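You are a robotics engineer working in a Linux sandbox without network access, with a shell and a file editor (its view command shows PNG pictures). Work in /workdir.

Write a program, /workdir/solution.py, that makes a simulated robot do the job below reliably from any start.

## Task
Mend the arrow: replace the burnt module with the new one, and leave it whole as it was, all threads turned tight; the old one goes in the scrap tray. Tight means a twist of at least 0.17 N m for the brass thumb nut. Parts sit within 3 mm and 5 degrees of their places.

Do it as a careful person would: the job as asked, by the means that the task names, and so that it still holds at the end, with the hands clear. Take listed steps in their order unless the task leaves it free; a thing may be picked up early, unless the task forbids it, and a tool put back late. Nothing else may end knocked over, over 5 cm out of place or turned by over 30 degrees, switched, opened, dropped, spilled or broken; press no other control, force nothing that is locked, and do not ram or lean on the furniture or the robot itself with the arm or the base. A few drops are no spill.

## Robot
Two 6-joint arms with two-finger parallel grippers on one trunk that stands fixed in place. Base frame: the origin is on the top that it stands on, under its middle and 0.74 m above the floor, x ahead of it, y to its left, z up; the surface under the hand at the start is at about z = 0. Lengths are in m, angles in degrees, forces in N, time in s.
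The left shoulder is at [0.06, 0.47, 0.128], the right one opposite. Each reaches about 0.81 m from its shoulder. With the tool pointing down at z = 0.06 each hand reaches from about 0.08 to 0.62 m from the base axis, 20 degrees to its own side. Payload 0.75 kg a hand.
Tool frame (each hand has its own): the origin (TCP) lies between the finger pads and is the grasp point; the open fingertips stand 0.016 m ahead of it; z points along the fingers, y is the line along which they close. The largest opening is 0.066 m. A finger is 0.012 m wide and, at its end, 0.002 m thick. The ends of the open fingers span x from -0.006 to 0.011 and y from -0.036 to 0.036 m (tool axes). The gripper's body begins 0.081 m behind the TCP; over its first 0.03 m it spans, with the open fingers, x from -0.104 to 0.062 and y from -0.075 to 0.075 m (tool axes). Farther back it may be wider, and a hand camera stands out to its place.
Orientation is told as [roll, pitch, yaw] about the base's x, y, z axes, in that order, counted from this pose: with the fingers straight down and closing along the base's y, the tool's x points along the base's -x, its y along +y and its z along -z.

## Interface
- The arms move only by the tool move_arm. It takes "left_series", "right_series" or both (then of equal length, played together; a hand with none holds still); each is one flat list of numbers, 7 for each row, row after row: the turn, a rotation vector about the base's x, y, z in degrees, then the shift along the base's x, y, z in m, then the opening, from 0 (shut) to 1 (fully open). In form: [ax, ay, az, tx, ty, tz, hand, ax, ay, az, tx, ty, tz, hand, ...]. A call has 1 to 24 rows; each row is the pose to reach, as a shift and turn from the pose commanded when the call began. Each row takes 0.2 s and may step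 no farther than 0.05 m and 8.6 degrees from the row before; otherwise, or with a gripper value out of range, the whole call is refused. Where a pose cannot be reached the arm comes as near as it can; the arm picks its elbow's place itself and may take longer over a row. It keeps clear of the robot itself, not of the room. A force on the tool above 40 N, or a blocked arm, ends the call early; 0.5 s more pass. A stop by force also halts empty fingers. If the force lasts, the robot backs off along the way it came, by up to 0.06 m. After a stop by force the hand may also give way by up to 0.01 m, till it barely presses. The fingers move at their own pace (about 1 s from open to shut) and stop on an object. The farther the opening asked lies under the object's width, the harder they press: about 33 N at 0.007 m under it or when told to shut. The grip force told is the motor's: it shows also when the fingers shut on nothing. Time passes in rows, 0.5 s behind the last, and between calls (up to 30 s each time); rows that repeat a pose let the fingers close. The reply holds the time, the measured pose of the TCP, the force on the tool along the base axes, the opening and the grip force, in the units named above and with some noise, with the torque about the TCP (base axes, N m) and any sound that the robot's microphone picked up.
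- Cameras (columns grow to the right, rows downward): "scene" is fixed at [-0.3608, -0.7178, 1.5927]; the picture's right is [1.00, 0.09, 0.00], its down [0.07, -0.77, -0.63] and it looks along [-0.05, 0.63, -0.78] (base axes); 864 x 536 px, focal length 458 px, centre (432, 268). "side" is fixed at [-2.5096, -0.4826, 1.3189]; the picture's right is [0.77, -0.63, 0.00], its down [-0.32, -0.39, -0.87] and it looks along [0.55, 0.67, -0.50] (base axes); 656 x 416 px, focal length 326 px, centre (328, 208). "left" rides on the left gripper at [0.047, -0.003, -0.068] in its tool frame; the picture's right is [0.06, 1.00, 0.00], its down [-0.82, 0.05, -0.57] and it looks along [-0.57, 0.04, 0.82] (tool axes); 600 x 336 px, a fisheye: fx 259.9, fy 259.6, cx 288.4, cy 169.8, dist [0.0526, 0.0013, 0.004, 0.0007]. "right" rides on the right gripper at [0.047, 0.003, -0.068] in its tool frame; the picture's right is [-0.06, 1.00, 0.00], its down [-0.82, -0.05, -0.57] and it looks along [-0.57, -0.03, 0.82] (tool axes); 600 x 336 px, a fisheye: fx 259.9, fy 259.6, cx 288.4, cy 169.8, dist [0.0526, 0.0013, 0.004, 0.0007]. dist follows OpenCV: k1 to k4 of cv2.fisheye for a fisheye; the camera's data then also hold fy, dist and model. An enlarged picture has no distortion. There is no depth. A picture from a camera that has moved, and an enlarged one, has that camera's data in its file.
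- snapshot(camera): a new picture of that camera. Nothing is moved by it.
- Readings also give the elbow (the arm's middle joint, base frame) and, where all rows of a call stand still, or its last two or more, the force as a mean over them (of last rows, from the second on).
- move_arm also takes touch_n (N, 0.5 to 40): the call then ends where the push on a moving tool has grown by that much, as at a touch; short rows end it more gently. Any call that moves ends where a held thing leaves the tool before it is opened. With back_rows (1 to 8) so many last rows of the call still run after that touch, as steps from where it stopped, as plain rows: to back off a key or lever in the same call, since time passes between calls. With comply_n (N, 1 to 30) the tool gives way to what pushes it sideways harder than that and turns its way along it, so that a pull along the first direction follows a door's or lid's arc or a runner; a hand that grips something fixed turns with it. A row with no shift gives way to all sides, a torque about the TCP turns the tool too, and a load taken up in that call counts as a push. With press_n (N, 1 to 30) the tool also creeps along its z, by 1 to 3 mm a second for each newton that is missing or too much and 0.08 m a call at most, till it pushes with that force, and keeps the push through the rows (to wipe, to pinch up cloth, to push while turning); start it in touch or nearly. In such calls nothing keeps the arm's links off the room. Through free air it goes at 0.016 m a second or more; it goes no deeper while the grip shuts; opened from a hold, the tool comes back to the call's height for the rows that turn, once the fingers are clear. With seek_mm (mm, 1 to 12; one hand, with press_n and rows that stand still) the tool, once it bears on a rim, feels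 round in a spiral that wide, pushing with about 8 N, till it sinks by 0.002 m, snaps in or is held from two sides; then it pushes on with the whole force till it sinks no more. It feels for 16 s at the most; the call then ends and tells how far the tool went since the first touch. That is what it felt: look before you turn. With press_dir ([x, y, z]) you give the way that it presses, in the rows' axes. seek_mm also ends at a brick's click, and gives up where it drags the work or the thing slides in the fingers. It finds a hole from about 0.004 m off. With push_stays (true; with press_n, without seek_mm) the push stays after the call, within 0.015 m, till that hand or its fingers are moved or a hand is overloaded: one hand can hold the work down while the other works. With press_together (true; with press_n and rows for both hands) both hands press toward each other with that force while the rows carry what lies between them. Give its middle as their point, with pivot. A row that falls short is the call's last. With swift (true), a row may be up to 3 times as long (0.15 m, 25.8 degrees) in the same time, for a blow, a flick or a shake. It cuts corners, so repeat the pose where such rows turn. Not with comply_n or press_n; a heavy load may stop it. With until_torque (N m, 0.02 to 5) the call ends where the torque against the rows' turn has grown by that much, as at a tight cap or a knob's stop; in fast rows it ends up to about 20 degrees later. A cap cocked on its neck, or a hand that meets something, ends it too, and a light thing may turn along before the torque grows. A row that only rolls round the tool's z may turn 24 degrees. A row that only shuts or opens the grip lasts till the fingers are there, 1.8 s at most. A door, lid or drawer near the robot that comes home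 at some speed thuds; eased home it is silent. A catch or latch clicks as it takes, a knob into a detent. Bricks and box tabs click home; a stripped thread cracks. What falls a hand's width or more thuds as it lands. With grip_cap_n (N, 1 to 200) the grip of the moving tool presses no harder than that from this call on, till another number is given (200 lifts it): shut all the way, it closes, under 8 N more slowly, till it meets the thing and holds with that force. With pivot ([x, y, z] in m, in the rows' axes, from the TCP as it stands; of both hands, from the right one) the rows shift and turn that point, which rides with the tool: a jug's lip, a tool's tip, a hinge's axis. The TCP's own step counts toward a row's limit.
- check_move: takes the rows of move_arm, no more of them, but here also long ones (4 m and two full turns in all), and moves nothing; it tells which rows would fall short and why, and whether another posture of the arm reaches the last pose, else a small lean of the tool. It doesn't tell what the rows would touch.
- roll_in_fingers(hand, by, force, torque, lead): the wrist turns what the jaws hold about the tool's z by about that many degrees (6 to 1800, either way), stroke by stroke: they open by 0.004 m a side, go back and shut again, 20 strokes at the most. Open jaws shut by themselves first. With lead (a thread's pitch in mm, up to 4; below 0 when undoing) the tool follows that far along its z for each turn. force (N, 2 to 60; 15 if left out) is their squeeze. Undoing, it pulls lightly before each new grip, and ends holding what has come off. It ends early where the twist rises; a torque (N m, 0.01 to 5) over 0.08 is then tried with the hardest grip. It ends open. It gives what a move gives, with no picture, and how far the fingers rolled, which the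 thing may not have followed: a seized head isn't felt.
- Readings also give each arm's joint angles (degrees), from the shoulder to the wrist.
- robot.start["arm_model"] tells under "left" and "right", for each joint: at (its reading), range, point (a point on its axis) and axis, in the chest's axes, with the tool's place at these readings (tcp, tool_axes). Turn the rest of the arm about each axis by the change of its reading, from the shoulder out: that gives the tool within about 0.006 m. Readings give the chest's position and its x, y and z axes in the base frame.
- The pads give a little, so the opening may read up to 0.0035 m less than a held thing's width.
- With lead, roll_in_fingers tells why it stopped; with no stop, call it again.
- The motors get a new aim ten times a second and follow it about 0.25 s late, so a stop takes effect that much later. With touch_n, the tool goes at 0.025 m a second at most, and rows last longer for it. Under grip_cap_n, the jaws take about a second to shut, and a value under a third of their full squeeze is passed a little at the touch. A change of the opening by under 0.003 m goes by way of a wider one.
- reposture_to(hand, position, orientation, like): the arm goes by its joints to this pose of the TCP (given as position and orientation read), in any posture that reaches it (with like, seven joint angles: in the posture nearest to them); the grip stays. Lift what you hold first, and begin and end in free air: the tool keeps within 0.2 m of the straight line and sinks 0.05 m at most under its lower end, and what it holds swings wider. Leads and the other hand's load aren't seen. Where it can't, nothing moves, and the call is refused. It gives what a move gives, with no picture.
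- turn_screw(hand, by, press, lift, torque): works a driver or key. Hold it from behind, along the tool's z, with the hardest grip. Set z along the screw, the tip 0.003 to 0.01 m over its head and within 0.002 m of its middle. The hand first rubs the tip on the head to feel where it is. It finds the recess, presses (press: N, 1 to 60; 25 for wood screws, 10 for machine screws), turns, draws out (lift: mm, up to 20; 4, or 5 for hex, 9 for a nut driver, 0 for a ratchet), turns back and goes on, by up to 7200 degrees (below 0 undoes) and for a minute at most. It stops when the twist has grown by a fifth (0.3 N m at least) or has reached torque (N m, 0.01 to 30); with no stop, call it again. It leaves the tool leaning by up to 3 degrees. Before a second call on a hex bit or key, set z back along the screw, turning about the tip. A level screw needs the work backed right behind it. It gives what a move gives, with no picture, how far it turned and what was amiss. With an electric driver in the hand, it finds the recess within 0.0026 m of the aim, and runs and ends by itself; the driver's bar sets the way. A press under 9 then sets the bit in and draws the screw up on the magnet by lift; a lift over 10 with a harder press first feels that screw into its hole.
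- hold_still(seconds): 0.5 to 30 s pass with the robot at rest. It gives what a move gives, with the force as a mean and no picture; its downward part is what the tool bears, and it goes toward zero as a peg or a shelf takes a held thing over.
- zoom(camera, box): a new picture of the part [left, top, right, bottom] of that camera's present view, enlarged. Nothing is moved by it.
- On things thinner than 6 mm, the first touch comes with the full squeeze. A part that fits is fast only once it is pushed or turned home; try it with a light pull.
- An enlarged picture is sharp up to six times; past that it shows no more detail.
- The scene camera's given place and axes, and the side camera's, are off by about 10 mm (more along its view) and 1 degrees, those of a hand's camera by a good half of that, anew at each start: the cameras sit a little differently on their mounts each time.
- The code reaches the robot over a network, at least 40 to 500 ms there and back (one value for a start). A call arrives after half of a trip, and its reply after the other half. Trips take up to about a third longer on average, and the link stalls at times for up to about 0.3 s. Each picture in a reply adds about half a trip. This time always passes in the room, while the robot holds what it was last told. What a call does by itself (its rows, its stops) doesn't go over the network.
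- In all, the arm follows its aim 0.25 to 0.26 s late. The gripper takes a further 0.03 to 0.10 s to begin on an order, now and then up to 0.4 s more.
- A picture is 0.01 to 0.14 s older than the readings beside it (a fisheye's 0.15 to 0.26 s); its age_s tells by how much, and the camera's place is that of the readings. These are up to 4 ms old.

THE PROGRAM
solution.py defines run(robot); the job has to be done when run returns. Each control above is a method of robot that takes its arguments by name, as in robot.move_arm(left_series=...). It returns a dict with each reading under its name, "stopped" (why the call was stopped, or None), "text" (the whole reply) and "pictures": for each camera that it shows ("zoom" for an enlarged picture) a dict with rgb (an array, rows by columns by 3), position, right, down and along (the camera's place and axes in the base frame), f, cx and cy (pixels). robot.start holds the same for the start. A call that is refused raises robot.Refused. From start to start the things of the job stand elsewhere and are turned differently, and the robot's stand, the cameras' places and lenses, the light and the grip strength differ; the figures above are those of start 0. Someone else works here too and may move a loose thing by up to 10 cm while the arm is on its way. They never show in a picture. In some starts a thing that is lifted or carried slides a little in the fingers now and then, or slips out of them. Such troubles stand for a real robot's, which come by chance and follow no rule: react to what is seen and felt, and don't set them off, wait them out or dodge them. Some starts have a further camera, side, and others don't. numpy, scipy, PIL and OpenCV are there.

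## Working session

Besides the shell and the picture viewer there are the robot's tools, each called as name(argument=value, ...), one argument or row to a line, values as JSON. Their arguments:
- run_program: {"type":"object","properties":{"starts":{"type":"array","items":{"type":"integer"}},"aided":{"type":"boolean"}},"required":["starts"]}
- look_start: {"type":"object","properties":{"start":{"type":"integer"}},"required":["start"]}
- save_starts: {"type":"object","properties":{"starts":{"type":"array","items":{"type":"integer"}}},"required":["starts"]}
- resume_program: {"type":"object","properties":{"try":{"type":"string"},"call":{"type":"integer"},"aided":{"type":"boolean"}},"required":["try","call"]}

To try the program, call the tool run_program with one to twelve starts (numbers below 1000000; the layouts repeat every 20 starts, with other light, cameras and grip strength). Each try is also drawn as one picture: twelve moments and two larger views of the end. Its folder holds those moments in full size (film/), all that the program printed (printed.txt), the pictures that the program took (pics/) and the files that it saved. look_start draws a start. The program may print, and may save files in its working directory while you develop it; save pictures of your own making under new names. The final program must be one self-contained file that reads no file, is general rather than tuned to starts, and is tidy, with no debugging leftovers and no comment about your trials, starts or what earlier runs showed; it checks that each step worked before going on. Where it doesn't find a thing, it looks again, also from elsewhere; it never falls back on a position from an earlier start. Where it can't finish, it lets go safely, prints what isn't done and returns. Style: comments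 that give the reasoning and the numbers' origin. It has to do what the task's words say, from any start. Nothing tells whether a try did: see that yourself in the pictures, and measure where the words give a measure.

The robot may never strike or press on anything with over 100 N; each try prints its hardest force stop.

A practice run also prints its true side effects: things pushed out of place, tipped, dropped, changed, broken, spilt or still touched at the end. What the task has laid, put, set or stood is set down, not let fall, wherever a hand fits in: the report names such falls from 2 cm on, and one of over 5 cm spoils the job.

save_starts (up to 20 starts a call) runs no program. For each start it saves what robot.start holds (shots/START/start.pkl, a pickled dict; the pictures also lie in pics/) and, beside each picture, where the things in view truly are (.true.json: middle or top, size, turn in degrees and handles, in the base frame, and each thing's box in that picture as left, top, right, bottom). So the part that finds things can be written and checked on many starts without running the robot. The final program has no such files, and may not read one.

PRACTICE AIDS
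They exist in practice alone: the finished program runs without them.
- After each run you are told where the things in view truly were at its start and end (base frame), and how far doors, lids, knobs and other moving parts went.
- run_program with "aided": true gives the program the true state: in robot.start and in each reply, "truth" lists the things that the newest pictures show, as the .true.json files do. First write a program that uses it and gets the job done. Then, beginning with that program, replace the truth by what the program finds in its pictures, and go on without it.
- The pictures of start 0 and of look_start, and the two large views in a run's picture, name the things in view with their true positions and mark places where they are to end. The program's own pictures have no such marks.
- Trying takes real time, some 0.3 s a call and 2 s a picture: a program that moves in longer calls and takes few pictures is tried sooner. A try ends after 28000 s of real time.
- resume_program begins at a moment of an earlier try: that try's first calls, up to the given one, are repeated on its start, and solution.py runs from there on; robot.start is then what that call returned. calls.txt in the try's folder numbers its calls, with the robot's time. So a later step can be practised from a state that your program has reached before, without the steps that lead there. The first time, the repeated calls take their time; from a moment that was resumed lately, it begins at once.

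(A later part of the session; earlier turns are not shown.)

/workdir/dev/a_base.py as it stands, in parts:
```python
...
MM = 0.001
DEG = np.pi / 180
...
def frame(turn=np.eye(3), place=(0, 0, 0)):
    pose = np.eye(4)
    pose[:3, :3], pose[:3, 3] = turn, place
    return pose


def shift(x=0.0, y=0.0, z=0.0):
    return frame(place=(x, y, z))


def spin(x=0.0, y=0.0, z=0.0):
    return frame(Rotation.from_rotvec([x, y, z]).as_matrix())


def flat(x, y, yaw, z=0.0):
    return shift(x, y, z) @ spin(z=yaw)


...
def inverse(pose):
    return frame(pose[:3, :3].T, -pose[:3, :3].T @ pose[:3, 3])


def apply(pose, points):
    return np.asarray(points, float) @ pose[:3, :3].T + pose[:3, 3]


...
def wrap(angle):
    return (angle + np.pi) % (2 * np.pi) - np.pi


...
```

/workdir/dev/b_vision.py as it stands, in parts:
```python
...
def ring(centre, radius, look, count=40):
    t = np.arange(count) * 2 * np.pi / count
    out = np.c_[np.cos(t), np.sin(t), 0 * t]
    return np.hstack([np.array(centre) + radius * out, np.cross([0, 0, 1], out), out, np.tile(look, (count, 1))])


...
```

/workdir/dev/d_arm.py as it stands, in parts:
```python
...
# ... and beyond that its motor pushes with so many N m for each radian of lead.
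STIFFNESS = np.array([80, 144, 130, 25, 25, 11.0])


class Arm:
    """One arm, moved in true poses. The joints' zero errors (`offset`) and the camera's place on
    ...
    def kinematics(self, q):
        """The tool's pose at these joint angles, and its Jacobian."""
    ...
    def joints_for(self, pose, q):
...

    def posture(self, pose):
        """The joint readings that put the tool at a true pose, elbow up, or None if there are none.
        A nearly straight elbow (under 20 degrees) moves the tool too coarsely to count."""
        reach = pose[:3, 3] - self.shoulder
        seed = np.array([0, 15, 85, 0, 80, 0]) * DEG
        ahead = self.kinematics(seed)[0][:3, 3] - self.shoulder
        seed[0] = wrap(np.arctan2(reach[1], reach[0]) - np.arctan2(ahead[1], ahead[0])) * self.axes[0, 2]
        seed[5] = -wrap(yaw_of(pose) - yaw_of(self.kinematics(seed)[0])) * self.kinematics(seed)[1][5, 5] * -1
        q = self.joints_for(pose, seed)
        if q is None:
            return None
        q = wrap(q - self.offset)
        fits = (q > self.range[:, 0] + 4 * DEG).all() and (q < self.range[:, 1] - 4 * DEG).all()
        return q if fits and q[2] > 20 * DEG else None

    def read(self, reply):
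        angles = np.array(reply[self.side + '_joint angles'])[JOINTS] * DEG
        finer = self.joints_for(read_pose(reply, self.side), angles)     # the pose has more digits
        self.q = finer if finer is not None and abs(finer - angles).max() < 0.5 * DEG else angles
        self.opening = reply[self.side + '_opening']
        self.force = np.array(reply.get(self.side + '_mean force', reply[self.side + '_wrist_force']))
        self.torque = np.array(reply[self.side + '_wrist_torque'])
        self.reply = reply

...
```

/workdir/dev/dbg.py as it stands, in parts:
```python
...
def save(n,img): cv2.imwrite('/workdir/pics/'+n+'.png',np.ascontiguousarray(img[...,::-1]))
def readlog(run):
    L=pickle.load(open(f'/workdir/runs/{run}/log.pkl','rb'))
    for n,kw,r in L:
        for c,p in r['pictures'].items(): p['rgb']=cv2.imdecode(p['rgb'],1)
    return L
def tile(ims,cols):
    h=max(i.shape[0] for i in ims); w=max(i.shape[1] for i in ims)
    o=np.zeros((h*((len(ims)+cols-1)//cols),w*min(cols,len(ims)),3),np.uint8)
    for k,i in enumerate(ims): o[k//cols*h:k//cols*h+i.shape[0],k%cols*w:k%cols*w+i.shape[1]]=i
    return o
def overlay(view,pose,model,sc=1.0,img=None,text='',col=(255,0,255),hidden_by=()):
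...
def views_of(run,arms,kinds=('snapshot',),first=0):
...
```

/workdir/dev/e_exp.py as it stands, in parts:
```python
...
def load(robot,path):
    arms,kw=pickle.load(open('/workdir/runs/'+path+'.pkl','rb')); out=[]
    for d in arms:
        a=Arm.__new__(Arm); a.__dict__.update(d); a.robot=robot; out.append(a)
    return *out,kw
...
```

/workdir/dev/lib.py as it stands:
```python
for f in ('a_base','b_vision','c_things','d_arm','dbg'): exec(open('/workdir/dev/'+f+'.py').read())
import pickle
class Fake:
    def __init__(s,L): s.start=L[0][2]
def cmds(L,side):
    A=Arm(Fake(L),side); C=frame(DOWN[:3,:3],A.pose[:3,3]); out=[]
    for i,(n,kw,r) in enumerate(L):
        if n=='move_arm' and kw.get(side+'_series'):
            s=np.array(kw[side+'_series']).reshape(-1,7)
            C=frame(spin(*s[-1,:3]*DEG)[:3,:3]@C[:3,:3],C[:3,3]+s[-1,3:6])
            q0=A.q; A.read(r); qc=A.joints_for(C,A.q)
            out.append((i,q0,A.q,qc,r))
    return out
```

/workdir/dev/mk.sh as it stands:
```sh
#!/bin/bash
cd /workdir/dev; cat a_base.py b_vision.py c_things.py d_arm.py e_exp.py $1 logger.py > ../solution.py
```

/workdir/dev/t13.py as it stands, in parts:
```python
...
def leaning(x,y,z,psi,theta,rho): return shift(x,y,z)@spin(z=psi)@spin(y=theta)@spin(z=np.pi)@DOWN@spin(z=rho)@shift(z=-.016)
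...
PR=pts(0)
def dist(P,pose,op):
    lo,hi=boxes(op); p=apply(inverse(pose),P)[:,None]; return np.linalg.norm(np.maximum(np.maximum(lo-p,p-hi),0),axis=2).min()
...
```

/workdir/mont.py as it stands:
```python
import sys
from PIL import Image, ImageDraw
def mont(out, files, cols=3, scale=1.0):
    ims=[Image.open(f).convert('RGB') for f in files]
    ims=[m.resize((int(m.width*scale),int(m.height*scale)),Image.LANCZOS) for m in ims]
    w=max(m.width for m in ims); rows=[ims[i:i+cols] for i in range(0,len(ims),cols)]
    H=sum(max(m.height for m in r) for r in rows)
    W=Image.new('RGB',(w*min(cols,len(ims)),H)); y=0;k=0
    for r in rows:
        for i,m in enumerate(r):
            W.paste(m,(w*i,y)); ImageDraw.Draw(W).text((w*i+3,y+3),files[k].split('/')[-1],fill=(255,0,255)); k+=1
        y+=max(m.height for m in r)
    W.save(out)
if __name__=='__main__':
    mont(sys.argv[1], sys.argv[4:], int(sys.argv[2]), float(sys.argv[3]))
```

resume_program(
  try="010_start16",
  call=149,
  aided=true,
)

```text
start 16: the program ran to its end; ended at 338 s after 64 calls; force stops 0; side effects: arrow board is still touched; arrow burnt is still touched; picture: runs/015_start16/film.png
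truly, at the start (base frame, m): arrow sign board middle [0.227, 0.157, 0.024], turned -63.0 degrees; grey hood middle [0.261, 0.09, 0.026], turned -63.0 degrees; new module middle [0.163, -0.119, 0.01], turned 80.0 degrees; brass thumb nut middle [0.239, 0.079, 0.047], turned -63.0 degrees; scrap tray top [0.276, -0.152, 0.004], turned 82.0 degrees; scrap tray middle [0.276, -0.152, 0.012], turned 82.0 degrees; arrow sign leaflet middle [0.571, -0.008, 0.133], turned -90.0 degrees; yellow neon reel middle [0.545, 0.405, 0.018], turned -138.0 degrees; blue neon vee middle [0.294, -0.315, 0.008], turned -86.0 degrees; orange neon curl middle [0.391, -0.34, 0.008], turned -98.0 degrees; long blue neon stroke middle [0.195, -0.315, 0.008], turned -93.0 degrees
truly, at the end (base frame, m): arrow sign board middle [0.227, 0.156, 0.024], turned -63.0 degrees; grey hood middle [0.364, 0.267, 0.014], turned -67.0 degrees; new module middle [0.163, -0.119, 0.01], turned 80.0 degrees; brass thumb nut middle [0.355, 0.165, 0.007], turned -36.0 degrees; burnt module middle [0.287, 0.079, 0.049], turned -63.0 degrees; scrap tray top [0.276, -0.152, 0.004], turned 82.0 degrees; scrap tray middle [0.276, -0.152, 0.012], turned 82.0 degrees; arrow sign leaflet middle [0.571, -0.008, 0.133], turned -90.0 degrees; blue neon vee middle [0.294, -0.315, 0.008], turned -86.0 degrees; long blue neon stroke middle [0.195, -0.315, 0.008], turned -93.0 degrees; orange neon curl middle [0.391, -0.34, 0.008], turned -98.0 degrees; yellow neon reel middle [0.545, 0.405, 0.018], turned -138.0 degrees
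t 1 0.82 84 [ 1.31 -4.1   0.24 -0.11  0.04  0.03]
offset [ 0.65  0.06 -0.07 -2.5   0.18 -2.17  2.58  0.82 -0.84 -6.14 -1.61  0.08] res [2.17 0.47 0.45 0.34 0.27 0.19]
[0.23 0.16 0.  ] -62.79592493718985 [(' board', [0.227, 0.157, 0.024], -63.0, 0), ('y hood', [0.364, 0.267, 0.014], -67.0, 0), ('module', [0.163, -0.119, 0.01], 80.0, 0), ('mb nut', [0.355, 0.165, 0.007], -36.0, 0), ('module', [0.275, 0.098, 0.022], -63.0, 0)]
CHECKPOINT both call 17
relook 1.0 55 [-0.5  -0.16  0.2   0.03  0.04  0.03]
stopped in row 5 (right hand): the force on the tool changed by as much as was asked; the commanded pose now lies on the row's line, as far along as the tool got [ 0.48  0.27 12.97  0.38  0.24  0.02] [ 3.   2.7 -0.6]
pushed [ 4.8  -4.09  1.55 -0.62 -1.52  0.75] [ 5.75  7.7  23.32]
relook 0.97 85 [ 0.39 -0.4   0.26 -0.07 -0.02  0.03]
relook 0.73 58 [ 0.13 -0.33  0.16 -0.01 -0.04 -0.04]
[0.82 0.12 1.05 0.   0.21 0.12] [0.9 5.1 7.3]
CHECKPOINT held call 45
0.0449 [ 1.26 -1.61  1.13  0.17  0.13 -0.57] [ 3.96 -2.56  1.22]
0 [ 1.02 -2.07  1.02  0.08  0.13 -0.63] [ 1.74 -2.15  0.61] [ 5.75  7.7  23.32] 0.0449 [] [(' board', [0.227, 0.157, 0.024], -63.0, 0), ('module', [0.274, 0.097, 0.022], -63.0, 0)]
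1 [ 1.58 -1.96  1.38  0.51  0.04 -0.44] [ 1.61 -0.44 -2.27] [ 5.75  7.7  23.32] 0.0449 [] [(' board', [0.227, 0.157, 0.024], -63.0, 0), ('module', [0.275, 0.097, 0.022], -63.0, 0)]
2 [ 1.69 -2.17  1.76  0.35 -0.07 -0.46] [ 0.13 -0.46 -3.25] [ 5.75  7.7  23.32] 0.0449 [] [(' board', [0.227, 0.157, 0.024], -63.0, 0), ('module', [0.274, 0.096, 0.022], -63.0, 0)]
3 [ 1.84 -2.13  2.07  0.52 -0.15 -0.55] [-0.18 -0.07 -3.7 ] [ 5.75  7.7  23.32] 0.0449 [] [(' board', [0.227, 0.157, 0.024], -63.0, 0), ('module', [0.274, 0.096, 0.022], -63.0, 0)]
4 [ 2.   -2.31  2.39  0.69 -0.25 -0.53] [-2.5   3.16 -4.3 ] [ 5.75  7.7  23.32] 0.0449 [] [(' board', [0.227, 0.157, 0.024], -63.0, 0), ('module', [0.275, 0.096, 0.023], -63.0, 1)]
5 [ 2.24 -2.31  2.91  0.87 -0.34 -0.51] [-4.5   5.96 -5.01] [ 5.75  7.7  23.32] 0.0449 [] [(' board', [0.227, 0.156, 0.025], -63.0, 1), ('module', [0.275, 0.096, 0.024], -63.0, 1)]
6 [ 2.74 -1.95  3.56  0.89 -0.53 -0.57] [-6.37  6.92 -8.59] [ 5.75  7.7  23.32] 0.0449 [] [(' board', [0.228, 0.156, 0.028], -63.0, 2), ('module', [0.275, 0.096, 0.024], -63.0, 1)]
7 [21.03  0.71 27.87  1.89 -5.71 -0.06] [-0.75  0.89 -5.31] [ 5.75  7.7  23.32] 0.0449 [] [(' board', [0.227, 0.156, 0.024], -63.0, 0), ('module', [0.287, 0.08, 0.049], -63.0, 6)]
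CHECKPOINT pulled call 64
```

```bash
cd /workdir/dev; cat > t16.py <<'EOF'
exec(open('lib.py').read()); exec(open('e_exp.py').read())
Lg=readlog('015_start16'); L,R,kw=load(None,'015_start16/held'); B=kw['B']
C=L.kinematics(L.command)[0]; cmd=L.command.copy()
for i,(n,k,r) in enumerate(Lg):
    if n!='move_arm' or i<=45: continue
    L.read(r); R.read(r); s=np.array(k['left_series']).reshape(-1,7); C=frame(spin(*s[-1,:3]*DEG)[:3,:3]@C[:3,:3],C[:3,3]+s[-1,3:6]); cmd=L.joints_for(C,cmd)
    J=L.kinematics(L.q)[1]; tau=-J.T@np.r_[L.force,L.torque]; Rb=B[:3,:3].T
    print(i,'lead',(cmd-L.q)/DEG,'tau',tau,'F',Rb@L.force,'T',Rb@L.torque,'R',Rb@R.force)
print(L.reply['text'])
print([k for k in L.reply])
EOF
python3 t16.py; cd ..; ls runs/015_start16/pics | tail -42 | grep png | tr '\n' ' '
```

```text
46 lead [-0.23  0.26  0.11  9.17 -0.34 -9.36] tau [ 0.91  0.98  2.09 -0.01  1.   -0.03] F [4.09 2.35 1.23] T [-0.02 -0.08  0.02] R [-2.21  3.67 23.44]
49 lead [-0.24 -0.05 -0.23  8.58 -0.82 -8.75] tau [0.23 0.61 1.34 0.   0.65 0.01] F [2.71 0.56 0.61] T [ 0.1  -0.1   0.06] R [-2.26  3.65 23.47]
51 lead [ -0.52  -0.39  -0.46  12.13  -1.08 -12.37] tau [ 0.46 -0.95 -0.37  0.03 -0.1  -0.01] F [ 1.13  1.24 -2.27] T [-0.05  0.09 -0.03] R [-1.67  3.31 23.43]
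53 lead [ -0.47  -0.67  -0.78  10.95  -1.55 -11.21] tau [-0.11 -1.63 -1.18  0.07 -0.58  0.05] F [ 0.47 -0.09 -3.25] T [-0.    0.3  -0.06] R [-1.99  3.01 23.3 ]
55 lead [ -0.52  -0.97  -1.08  11.54  -1.95 -11.65] tau [-0.15 -2.13 -1.77  0.04 -0.98  0.01] F [-0.02 -0.19 -3.7 ] T [-0.08  0.56 -0.07] R [-1.37  2.61 23.2 ]
57 lead [ -0.65  -1.26  -1.39  12.78  -2.31 -12.86] tau [-0.36 -2.85 -3.59  0.1  -1.82  0.06] F [-3.95 -0.77 -4.3 ] T [-0.09  0.68 -0.13] R [-1.34  2.75 23.59]
59 lead [ -0.74  -1.54  -1.67  14.01  -2.74 -14.06] tau [-0.54 -3.56 -5.22  0.14 -2.57  0.09] F [-7.36 -1.27 -5.01] T [-0.11  0.78 -0.18] R [-0.92  2.26 23.13]
61 lead [ -0.67  -1.84  -1.94  13.46  -3.14 -13.38] tau [-0.87 -4.98 -6.81  0.07 -3.03  0.01] F [-9.06 -2.49 -8.6 ] T [-0.04  0.53 -0.04] R [-0.72  1.83 23.34]
63 lead [ -0.9   -0.85  -0.63  17.4   -1.2  -17.37] tau [-0.14 -2.57 -2.42  0.06 -1.02  0.04] F [-1.13 -0.25 -5.31] T [-0.01  0.15 -0.06] R [-1.24  2.13 23.54]
clock: 337.7
left_position: [0.2864, 0.0911, 0.0639]
left_orientation: [-1.9, -40.9, -57.5]
left_wrist_force: [1.3, 0.2, -3.4]
left_mean force: [-0.75, 0.89, -5.31]
left_wrist_torque: [0.13, 0.08, -0.06]
left_opening: 0.0449
left_finger_force: 33.1
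left_joint angles: [58.6, 6.2, 0.0, 126.9, 11.2, 6.2, -10.3]
left_elbow: [0.1079, 0.392, 0.4199]
right_position: [0.3034, 0.0481, 0.04]
right_orientation: [-5.8, 37.9, -69.4]
right_wrist_force: [1.8, 1.6, 24.0]
right_mean force: [1.37, 2.09, 23.54]
right_wrist_torque: [0.16, -0.27, -0.13]
right_opening: 0.0
right_finger_force: 25.2
right_joint angles: [53.4, 39.9, 0.0, 74.4, 42.8, 56.8, 99.4]
right_elbow: [0.2019, -0.279, 0.3201]
left joints allow a turn about the tool's z of: [170.0, -190.0]
chest position: [0.0001, -0.0, 0.1279]
chest axes: [[1.0, 0.0, 0.0002], [0.0, 1.0, 0.0], [-0.0002, 0.0, 1.0]]
['stopped', 'text', 'clock', 'left_position', 'left_orientation', 'left_wrist_force', 'left_mean force', 'left_wrist_torque', 'left_opening', 'left_finger_force', 'left_joint angles', 'left_elbow', 'right_position', 'right_orientation', 'right_wrist_force', 'right_mean force', 'right_wrist_torque', 'right_opening', 'right_finger_force', 'right_joint angles', 'right_elbow', "left joints allow a turn about the tool's z of", 'chest position', 'chest axes', 'truth', 'pictures']
194_right.png 195_zoom.png 197_right.png 199_right.png 202_right.png 206_right.png 208_right.png 210_right.png 212_left.png 219_left.png 232_zoom.png 234_zoom.png 235_zoom.png 237_left.png 239_left.png 241_left.png 244_left.png 246_left.png 248_left.png 250_left.png 252_left.png 
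```

```bash
cd /workdir/dev; ls ../shots/0 ../shots/0/pics; python3 - <<'EOF'
import json,glob
for s in range(20):
    T={}
    for f in glob.glob(f'/workdir/shots/{s}/pics/*.true.json'):
        d=json.load(open(f)); d=d if isinstance(d,list) else d.get('things',d)
        for t in d: T[t['name']]=t
    if s==0: print(T['arrow sign leaflet'])
    g=lambda n:(T[n]['centre'][:2],T[n]['yaw']) if n in T else None
    print(s,'B',g('arrow sign board'),'mod',g('new module'),'tray',g('scrap tray'),'leaf',g('arrow sign leaflet'),T['arrow sign leaflet']['size'] if s<2 else '')
EOF
```

```text
../shots/0:
pics
start.pkl

../shots/0/pics:
000_left.json
000_left.png
000_left.true.json
000_right.json
000_right.png
000_right.true.json
000_scene.json
000_scene.png
000_scene.true.json
000_side.json
000_side.png
000_side.true.json
{'name': 'arrow sign leaflet', 'centre': [0.557, 0.044, 0.133], 'size': [0.42, 0.193, 0.265], 'yaw': -93.0, 'tilt': 0, 'foot_top_z': [0.0, 0.265], 'box': [5, 134, 206, 334]}
0 B ([0.179, 0.191], -132.0) mod ([0.17, -0.061], 155.0) tray ([0.339, -0.049], 135.0) leaf ([0.557, 0.044], -93.0) [0.42, 0.193, 0.265]
1 B ([0.234, 0.134], -128.0) mod ([0.175, -0.145], -141.0) tray ([0.345, -0.115], -90.0) leaf ([0.517, 0.038], -89.0) [0.42, 0.193, 0.265]
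2 B ([0.275, 0.147], -102.0) mod ([0.257, -0.024], -171.0) tray ([0.345, -0.115], -90.0) leaf ([0.538, 0.051], -96.0) 
3 B ([0.318, 0.133], -135.0) mod ([0.174, -0.166], -113.0) tray ([0.345, -0.115], -90.0) leaf ([0.567, 0.018], -91.0) 
4 B ([0.189, 0.158], -87.0) mod ([0.2, -0.138], -10.0) tray ([0.302, -0.1], 24.0) leaf ([0.579, 0.041], -83.0) 
5 B ([0.232, 0.179], -107.0) mod ([0.264, 0.004], -93.0) tray ([0.301, -0.12], 154.0) leaf ([0.558, 0.015], -92.0) 
6 B ([0.358, 0.123], -82.0) mod ([0.284, -0.113], 69.0) tray ([0.395, -0.115], -90.0) leaf ([0.59, 0.039], -93.0) 
7 B ([0.219, 0.109], -87.0) mod ([0.241, -0.153], -173.0) tray ([0.399, 0.165], 128.0) leaf ([0.611, 0.031], -93.0) 
8 B ([0.216, 0.065], -38.0) mod ([0.411, 0.089], 62.0) tray ([0.308, -0.151], -79.0) leaf ([0.579, 0.008], -83.0) 
9 B ([0.188, 0.09], -84.0) mod ([0.286, -0.115], -53.0) tray ([0.395, -0.065], -90.0) leaf ([0.557, 0.114], -88.0) 
10 B ([0.176, 0.138], -68.0) mod ([0.152, -0.118], -10.0) tray ([0.295, -0.137], 99.0) leaf ([0.554, 0.008], -93.0) 
11 B ([0.313, 0.122], -88.0) mod ([0.39, -0.087], -34.0) tray ([0.221, -0.164], 69.0) leaf ([0.547, 0.015], -87.0) 
12 B ([0.192, 0.084], -54.0) mod ([0.297, -0.16], -135.0) tray ([0.395, -0.065], -90.0) leaf ([0.574, 0.088], -87.0) 
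13 B ([0.178, 0.097], -83.0) mod ([0.212, -0.09], -100.0) tray ([0.369, -0.019], -95.0) leaf ([0.543, 0.034], -93.0) 
14 B ([0.333, 0.153], -86.0) mod ([0.23, -0.021], -80.0) tray ([0.301, -0.122], 118.0) leaf ([0.538, 0.044], -86.0) 
15 B ([0.153, 0.023], -92.0) mod ([0.369, 0.169], -3.0) tray ([0.345, -0.115], -90.0) leaf ([0.539, -0.041], -89.0) 
16 B ([0.227, 0.157], -63.0) mod ([0.163, -0.119], 80.0) tray ([0.276, -0.152], 82.0) leaf ([0.571, -0.008], -90.0) 
17 B ([0.382, 0.149], -61.0) mod ([0.162, 0.103], 90.0) tray ([0.278, -0.088], 125.0) leaf ([0.62, 0.114], -91.0) 
18 B ([0.131, 0.207], -89.0) mod ([0.309, 0.011], -135.0) tray ([0.347, 0.204], 118.0) leaf ([0.556, 0.103], -94.0) 
19 B ([0.192, 0.071], -106.0) mod ([0.337, 0.062], 46.0) tray ([0.395, -0.065], -90.0) leaf ([0.586, 0.083], -83.0) 
```

View /workdir/runs/015_start16/film.png

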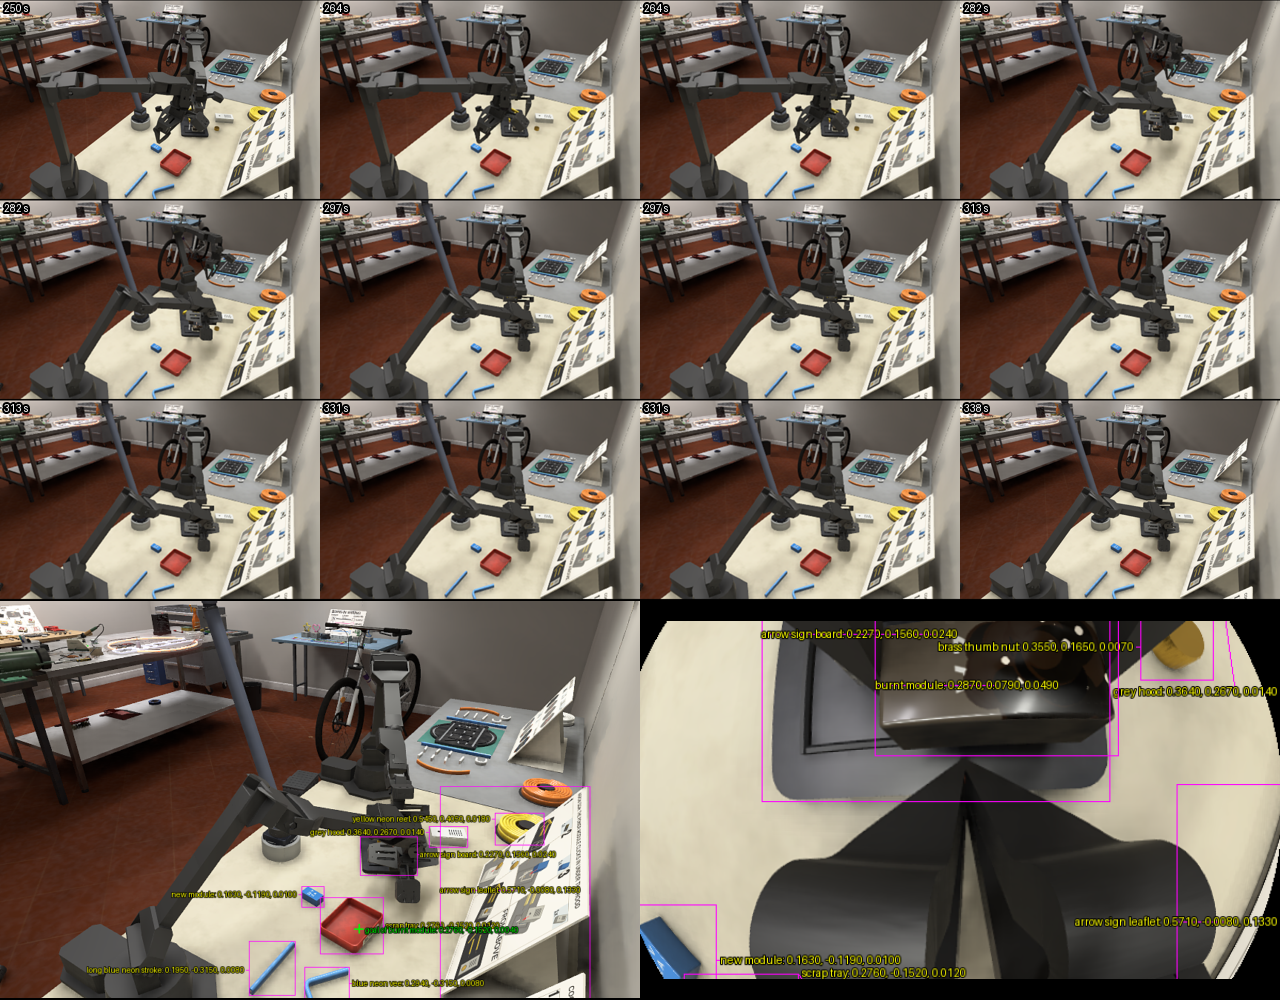

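```bash
cd /workdir/dev; cat >> dbg.py <<'EOF'
def layouts():
    import json,glob; out=[]
    for s in range(20):
        T={}
        for f in glob.glob(f'/workdir/shots/{s}/pics/*.true.json'):
            d=json.load(open(f)); d=d if isinstance(d,list) else d.get('things',d)
            for t in d: T[t['name']]=flat(*t['centre'][:2],t['yaw']*DEG)
        out.append(T)
    return out
class Start:
    def __init__(s,k): s.start=pickle.load(open(f'/workdir/shots/{k}/start.pkl','rb'))
EOF
cat > t17.py <<'EOF'
exec(open('lib.py').read()); exec(open('t13.py').read().split('lefts=')[0].split('\n',1)[1])
Ls=layouts(); R=Arm(Start(0),'right'); L=Arm(Start(0),'left'); print(R.range/DEG)
lefts={'std':leaning(.075,.016,.020,-np.pi/2,0,0),'std22':leaning(.075,.022,.020,-np.pi/2,0,0),'+y10':leaning(.075,.018,.020,-np.pi/2,-10*DEG,0)}
cands=[]
for yp,psi,th,rho in itertools.product((-.05,-.04,-.03,-.02),(-45,-30,-15,0,15),(30,35,40,45),(0,45,90,135,180,-135,-90,-45)):
    P=leaning(.108,yp,.012,psi*DEG,th*DEG,rho*DEG); W=apply(P,PR); low=W[PR[:,2]<-.055,2].min()
    if low<.028: continue
    c=[round(1000*min(dist(W[PR[:,2]<-.02],shift(z=dz)@Lp,.024) for dz in (0,.025))) for Lp in lefts.values()]
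    if c[1]>=14: cands.append((c,yp,psi,th,rho,round(low*1000),P,W))
print(len(cands))
for c,yp,psi,th,rho,low,P,W in sorted(cands,key=lambda t:(t[1],-t[0][1])):
    bad=[];m=[];lf=[];j5=[]
    for s,T in enumerate(Ls):
        B=T['arrow sign board']; q=R.posture(B@P); w=apply(B,W); m.append(np.hypot(w[:,0],w[:,1]).min()); u=apply(inverse(T['arrow sign leaflet']),w); lf.append((-.0965+.505*u[:,2]-u[:,1]).min())
        if q is None: bad.append(s)
        else: j5.append(q[4]/DEG)
    if len(bad)<8: print(c,yp,psi,th,rho,low,'noreach',bad,'mast',round(min(m)*1000),sum(np.array(m)<.05),'leaf',round(min(lf)*1000),'j5',round(min(j5)),round(max(j5)))
EOF
time python3 t17.py
```

```text
Traceback (most recent call last):
  File "/workdir/dev/t17.py", line 2, in <module>
    Ls=layouts(); R=Arm(Start(0),'right'); L=Arm(Start(0),'left'); print(R.range/DEG)
  File "<string>", line 78, in layouts
KeyError: 'centre'

real	0m0.725s
user	0m0.734s
sys	0m0.093s
```

```bash
cd /workdir/dev; sed -i "s/for t in d: T\[t\['name'\]\]=flat(\*t\['centre'\]\[:2\],t\['yaw'\]\*DEG)/T.update({t['name']:flat(*t['centre'][:2],t['yaw']*DEG) for t in d if 'centre' in t})/" dbg.py; time python3 t17.py
```

```text
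[[-175.  175.]
 [-104.   70.]
 [   2.  178.]
 [-175.  175.]
 [-105.  126.]
 [-175.  175.]]
20
[20, 26, 35] -0.05 -45 35 -135 40 noreach [0, 12, 17] mast 2 9 leaf 117 j5 16 77
[19, 25, 36] -0.05 -45 40 -45 34 noreach [0] mast 0 9 leaf 124 j5 8 77
[14, 20, 27] -0.05 -45 30 -135 52 noreach [0] mast 1 9 leaf 120 j5 19 77
[16, 20, 26] -0.05 -30 40 90 29 noreach [0, 1, 3, 5, 7, 9, 13] mast 1 6 leaf 53 j5 6 43
[16, 20, 26] -0.05 -30 40 -90 29 noreach [12] mast 2 9 leaf 100 j5 6 79
[18, 20, 24] -0.05 -15 40 90 29 noreach [0, 1, 3] mast 4 6 leaf 36 j5 2 56
[18, 20, 24] -0.05 -15 40 -90 29 noreach [9, 10, 16, 17] mast 4 8 leaf 87 j5 2 61
[12, 18, 30] -0.05 -45 35 135 40 noreach [0, 10, 14] mast 2 6 leaf 95 j5 13 76
[12, 18, 30] -0.05 -45 35 -45 43 noreach [0] mast 2 7 leaf 123 j5 13 77
[14, 18, 26] -0.05 -45 40 90 29 noreach [0, 2, 4, 5, 7, 18] mast 2 7 leaf 79 j5 8 77
[14, 18, 26] -0.05 -45 40 -90 29 noreach [0, 8, 12] mast 1 11 leaf 117 j5 8 77
[12, 15, 20] -0.05 -30 35 180 30 noreach [14] mast 1 6 leaf 92 j5 13 80
[10, 15, 26] -0.05 -30 35 -135 40 noreach [16] mast 1 6 leaf 94 j5 13 80
[10, 16, 27] -0.04 -45 35 -135 40 noreach [0, 12, 17] mast 3 9 leaf 109 j5 16 75
[10, 15, 26] -0.04 -45 40 -45 34 noreach [0] mast 1 7 leaf 115 j5 9 75
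[11, 15, 21] -0.04 -30 40 90 29 noreach [0, 3, 5, 7, 9, 13] mast 0 6 leaf 45 j5 7 58
[11, 15, 21] -0.04 -30 40 -90 29 noreach [12] mast 0 9 leaf 91 j5 7 76
[8, 14, 21] -0.04 -15 40 90 29 noreach [0, 1, 3] mast 5 4 leaf 27 j5 3 57
[8, 14, 21] -0.04 -15 40 -90 29 noreach [9, 10, 16, 17] mast 3 7 leaf 78 j5 3 60
real	0m4.736s
user	0m4.753s
sys	0m0.117s
```

```bash
cd /workdir/dev; cat > t18.py <<'EOF'
exec(open('lib.py').read()); np.set_printoptions(precision=4)
for s in (0,7):
  for side in ('left','right'):
    A=Arm(Start(s),side); print(side,A.at/DEG)
    pose=np.eye(4); 
    for axis,point,turn in zip(A.axes,A.points,Rotation.from_rotvec(A.axes*(0-A.at)[:,None]).as_matrix()):
        print('  ',pose[:3,:3]@axis,apply(pose,point)); pose=pose@frame(turn,point-turn@point)
    print(pose@A.rest)
EOF
python3 t18.py
```

```text
left [ 10.4  -20.67  89.64  -0.07 112.04  10.3 ]
   [ 0.  0. -1.] [0.0597 0.4698 0.0798]
   [-0.0004  1.      0.    ] [0.0597 0.4698 0.1278]
   [-0.0004  1.      0.    ] [0.1192 0.4699 0.4278]
   [ 0.0001 -0.0001 -1.    ] [0.1192 0.4699 0.6279]
   [-0.0004  1.     -0.0001] [0.1192 0.4698 0.7279]
   [ 0.     -0.0001 -1.    ] [0.1192 0.4699 0.8326]
[[ 1.      0.0004 -0.0008  0.1192]
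 [-0.0004  1.      0.0001  0.4699]
 [ 0.0008 -0.0001  1.      0.9276]
 [ 0.      0.      0.      1.    ]]
right [ 64.84  48.45  16.86   0.12 116.06  64.16]
   [0. 0. 1.] [ 0.0601 -0.4702  0.0798]
   [-0.0003  1.      0.    ] [ 0.0601 -0.4702  0.1278]
   [-0.0003  1.      0.    ] [ 0.1196 -0.4702  0.4279]
   [0. 0. 1.] [ 0.1196 -0.4701  0.6278]
   [-0.0003  1.     -0.    ] [ 0.1196 -0.4702  0.7279]
   [-0.0001 -0.      1.    ] [ 0.1197 -0.4701  0.8327]
[[ 1.     -0.0012 -0.0008  0.1195]
 [ 0.0012  1.     -0.     -0.4702]
 [ 0.0008  0.      1.      0.9276]
 [ 0.      0.      0.      1.    ]]
left [40.73  8.07 83.06  0.12 90.14 40.54]
   [ 0.  0. -1.] [0.0596 0.4701 0.0799]
   [-0.0004  1.      0.    ] [0.0596 0.4701 0.1279]
   [-0.0004  1.     -0.    ] [0.1192 0.4701 0.4279]
   [ 0. -0. -1.] [0.1192 0.4702 0.6279]
   [-0.0005  1.      0.    ] [0.1192 0.4701 0.7279]
   [ 0.0001  0.     -1.    ] [0.1192 0.4702 0.8327]
[[ 1.      0.0003 -0.0008  0.1191]
 [-0.0003  1.     -0.      0.4701]
 [ 0.0008  0.      1.      0.9277]
 [ 0.      0.      0.      1.    ]]
right [53.72 24.33 59.43  0.07 97.4  53.09]
   [0. 0. 1.] [ 0.06   -0.4699  0.0799]
   [-0.0005  1.      0.    ] [ 0.06   -0.4699  0.1279]
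   [-0.0005  1.      0.    ] [ 0.1195 -0.4698  0.4279]
   [-0. -0.  1.] [ 0.1195 -0.4699  0.6279]
   [-0.0005  1.      0.0001] [ 0.1195 -0.4699  0.7279]
   [ 0.     -0.0001  1.    ] [ 0.1195 -0.4698  0.8326]
[[ 1.     -0.0013 -0.0008  0.1194]
 [ 0.0013  1.     -0.0001 -0.4699]
 [ 0.0008  0.0001  1.      0.9276]
 [ 0.      0.      0.      1.    ]]
```

```bash
cd /workdir; python3 mont.py pics/m.png 2 1.0 shots/15/pics/000_scene.png shots/15/pics/000_right.png shots/15/pics/000_left.png shots/13/pics/000_right.png
```

```text
(no output)
```

View /workdir/pics/m.png

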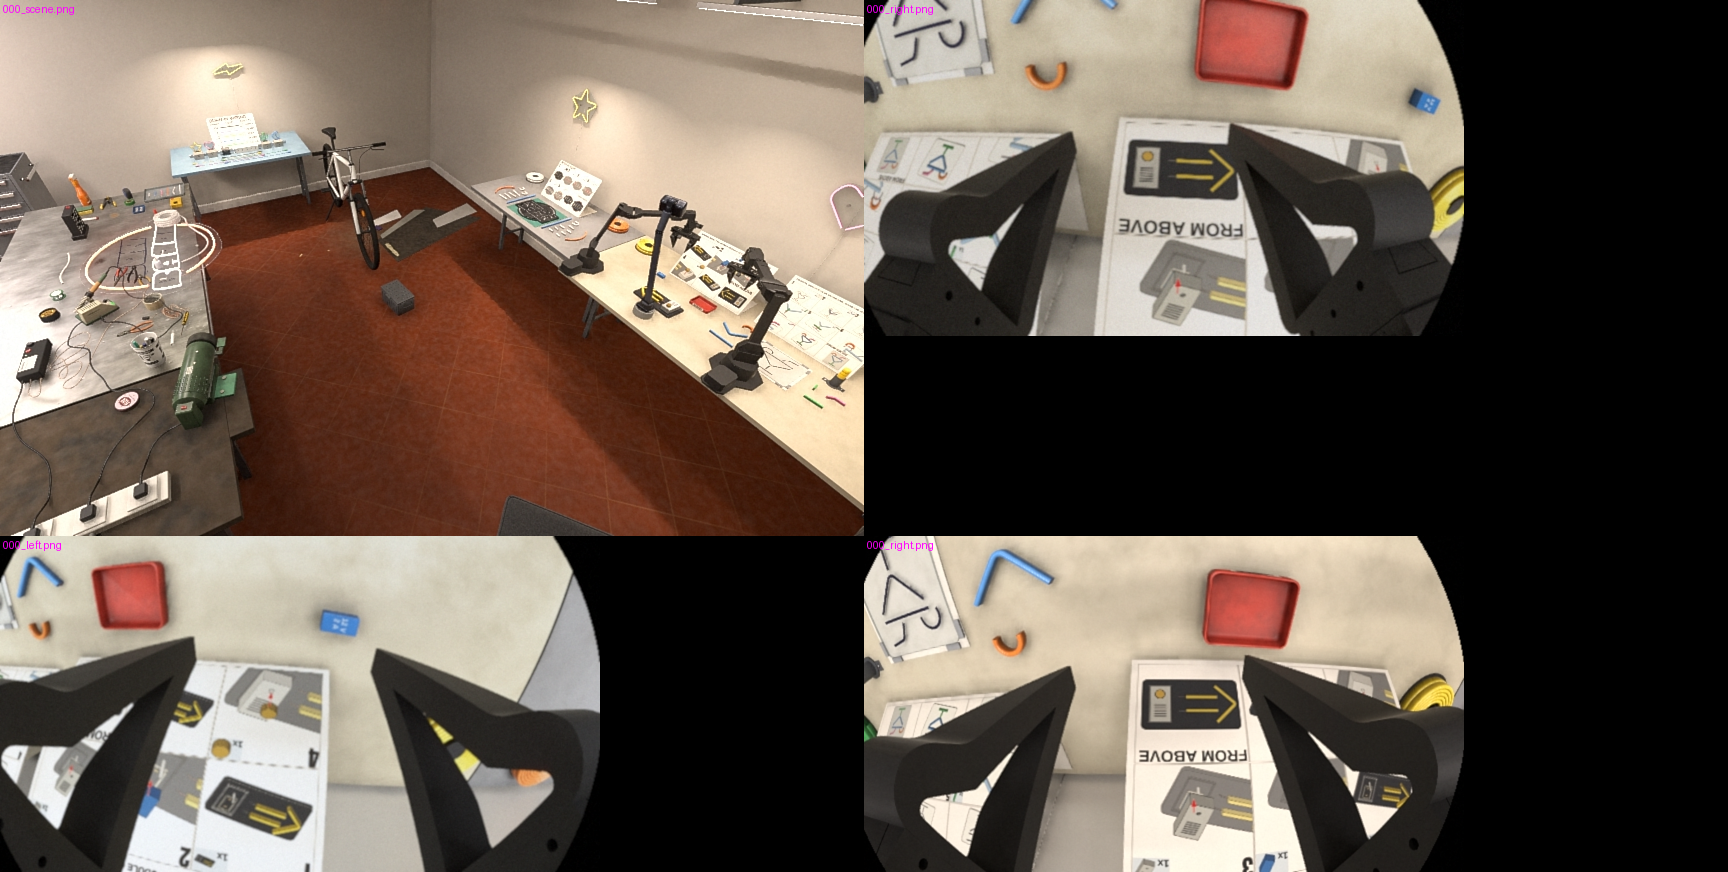

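```bash
cd /workdir/dev; python3 - <<'EOF'
s=open('d_arm.py').read()
a=s.index("    def posture(self"); b=s.index("    def read(self")
s=s[:a]+'''    def posture(self, pose):
        """The joint readings that put the tool at a true pose, elbow up, or None if there are none.
        A nearly straight elbow (under 20 degrees) moves the tool too coarsely to count."""
        x, y, z = apply(pose, [0, 0, -HAND]) - self.shoulder
        bend = (x * x + y * y + z * z - UPPER_ARM ** 2 - FOREARM ** 2) / (2 * UPPER_ARM * FOREARM)
        if abs(bend) >= 1:
            return None
        pan, bend = np.arctan2(y, x), np.arccos(bend)
        lift = np.arctan2(np.hypot(x, y), z) - np.arctan2(FOREARM * np.sin(bend), UPPER_ARM + FOREARM * np.cos(bend))
        hand = (inverse(spin(z=pan) @ spin(y=lift + bend)) @ pose)[:3, :3]
        twist = wrap(2 * np.arctan2(hand[1, 2], hand[0, 2])) / 2
        hand = spin(z=-twist)[:3, :3] @ hand
        pitch, roll, way = np.arctan2(hand[0, 2], hand[2, 2]), np.arctan2(hand[1, 0], hand[1, 1]), self.axes[0, 2]
        q = self.joints_for(pose, np.array([way * pan, lift - CRANK, bend + CRANK, way * twist, pitch, way * roll]))
        if q is None:
            return None
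        q = wrap(q - self.offset)
        fits = (q > self.range[:, 0] + 4 * DEG).all() and (q < self.range[:, 1] - 4 * DEG).all()
        return q if fits and q[2] > 20 * DEG else None

'''+s[b:]
s=s.replace("STIFFNESS = np.array([80, 144, 130, 25, 25, 11.0])\n","STIFFNESS = np.array([80, 144, 130, 80, 80, 11.0])\n# The links as arm_model gives them; the upper arm is cranked at the elbow.\nUPPER_ARM, FOREARM, HAND, CRANK = 0.3058, 0.3, 0.1997, 11.2 * DEG\n")
open('d_arm.py','w').write(s)
EOF
cat > t18.py <<'EOF'
exec(open('lib.py').read()); exec(open('e_exp.py').read())
rng=np.random.default_rng(0)
for side in('left','right'):
    A=Arm(Start(0),side); bad=0
    for k in range(300):
        q=np.array([rng.uniform(-20,100),rng.uniform(-20,60),rng.uniform(25,140),rng.uniform(-80,80),rng.uniform(-60,110),rng.uniform(-160,160)])*DEG
        p=A.posture(A.kinematics(q)[0]); bad+=p is None or abs(p-q).max()>1e-3
    print(side,bad)
L,R,kw=load(None,'015_start16/both'); V=views_of('014_start16',(L,R)); ims=[]
def mast(eye): return np.vstack([ring([0,0,z*MM],r*MM,(0,1,.1),60) for r,z in((45,0),(45,35),(20,100),(20,150),(20,200))])
for v in V[-3:]: v.masked[:]=False; ims.append(overlay(v,np.eye(4),mast,sc=2))
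save('m',tile(ims,2))
EOF
python3 t18.py
```

```text
left 1
right 2
```

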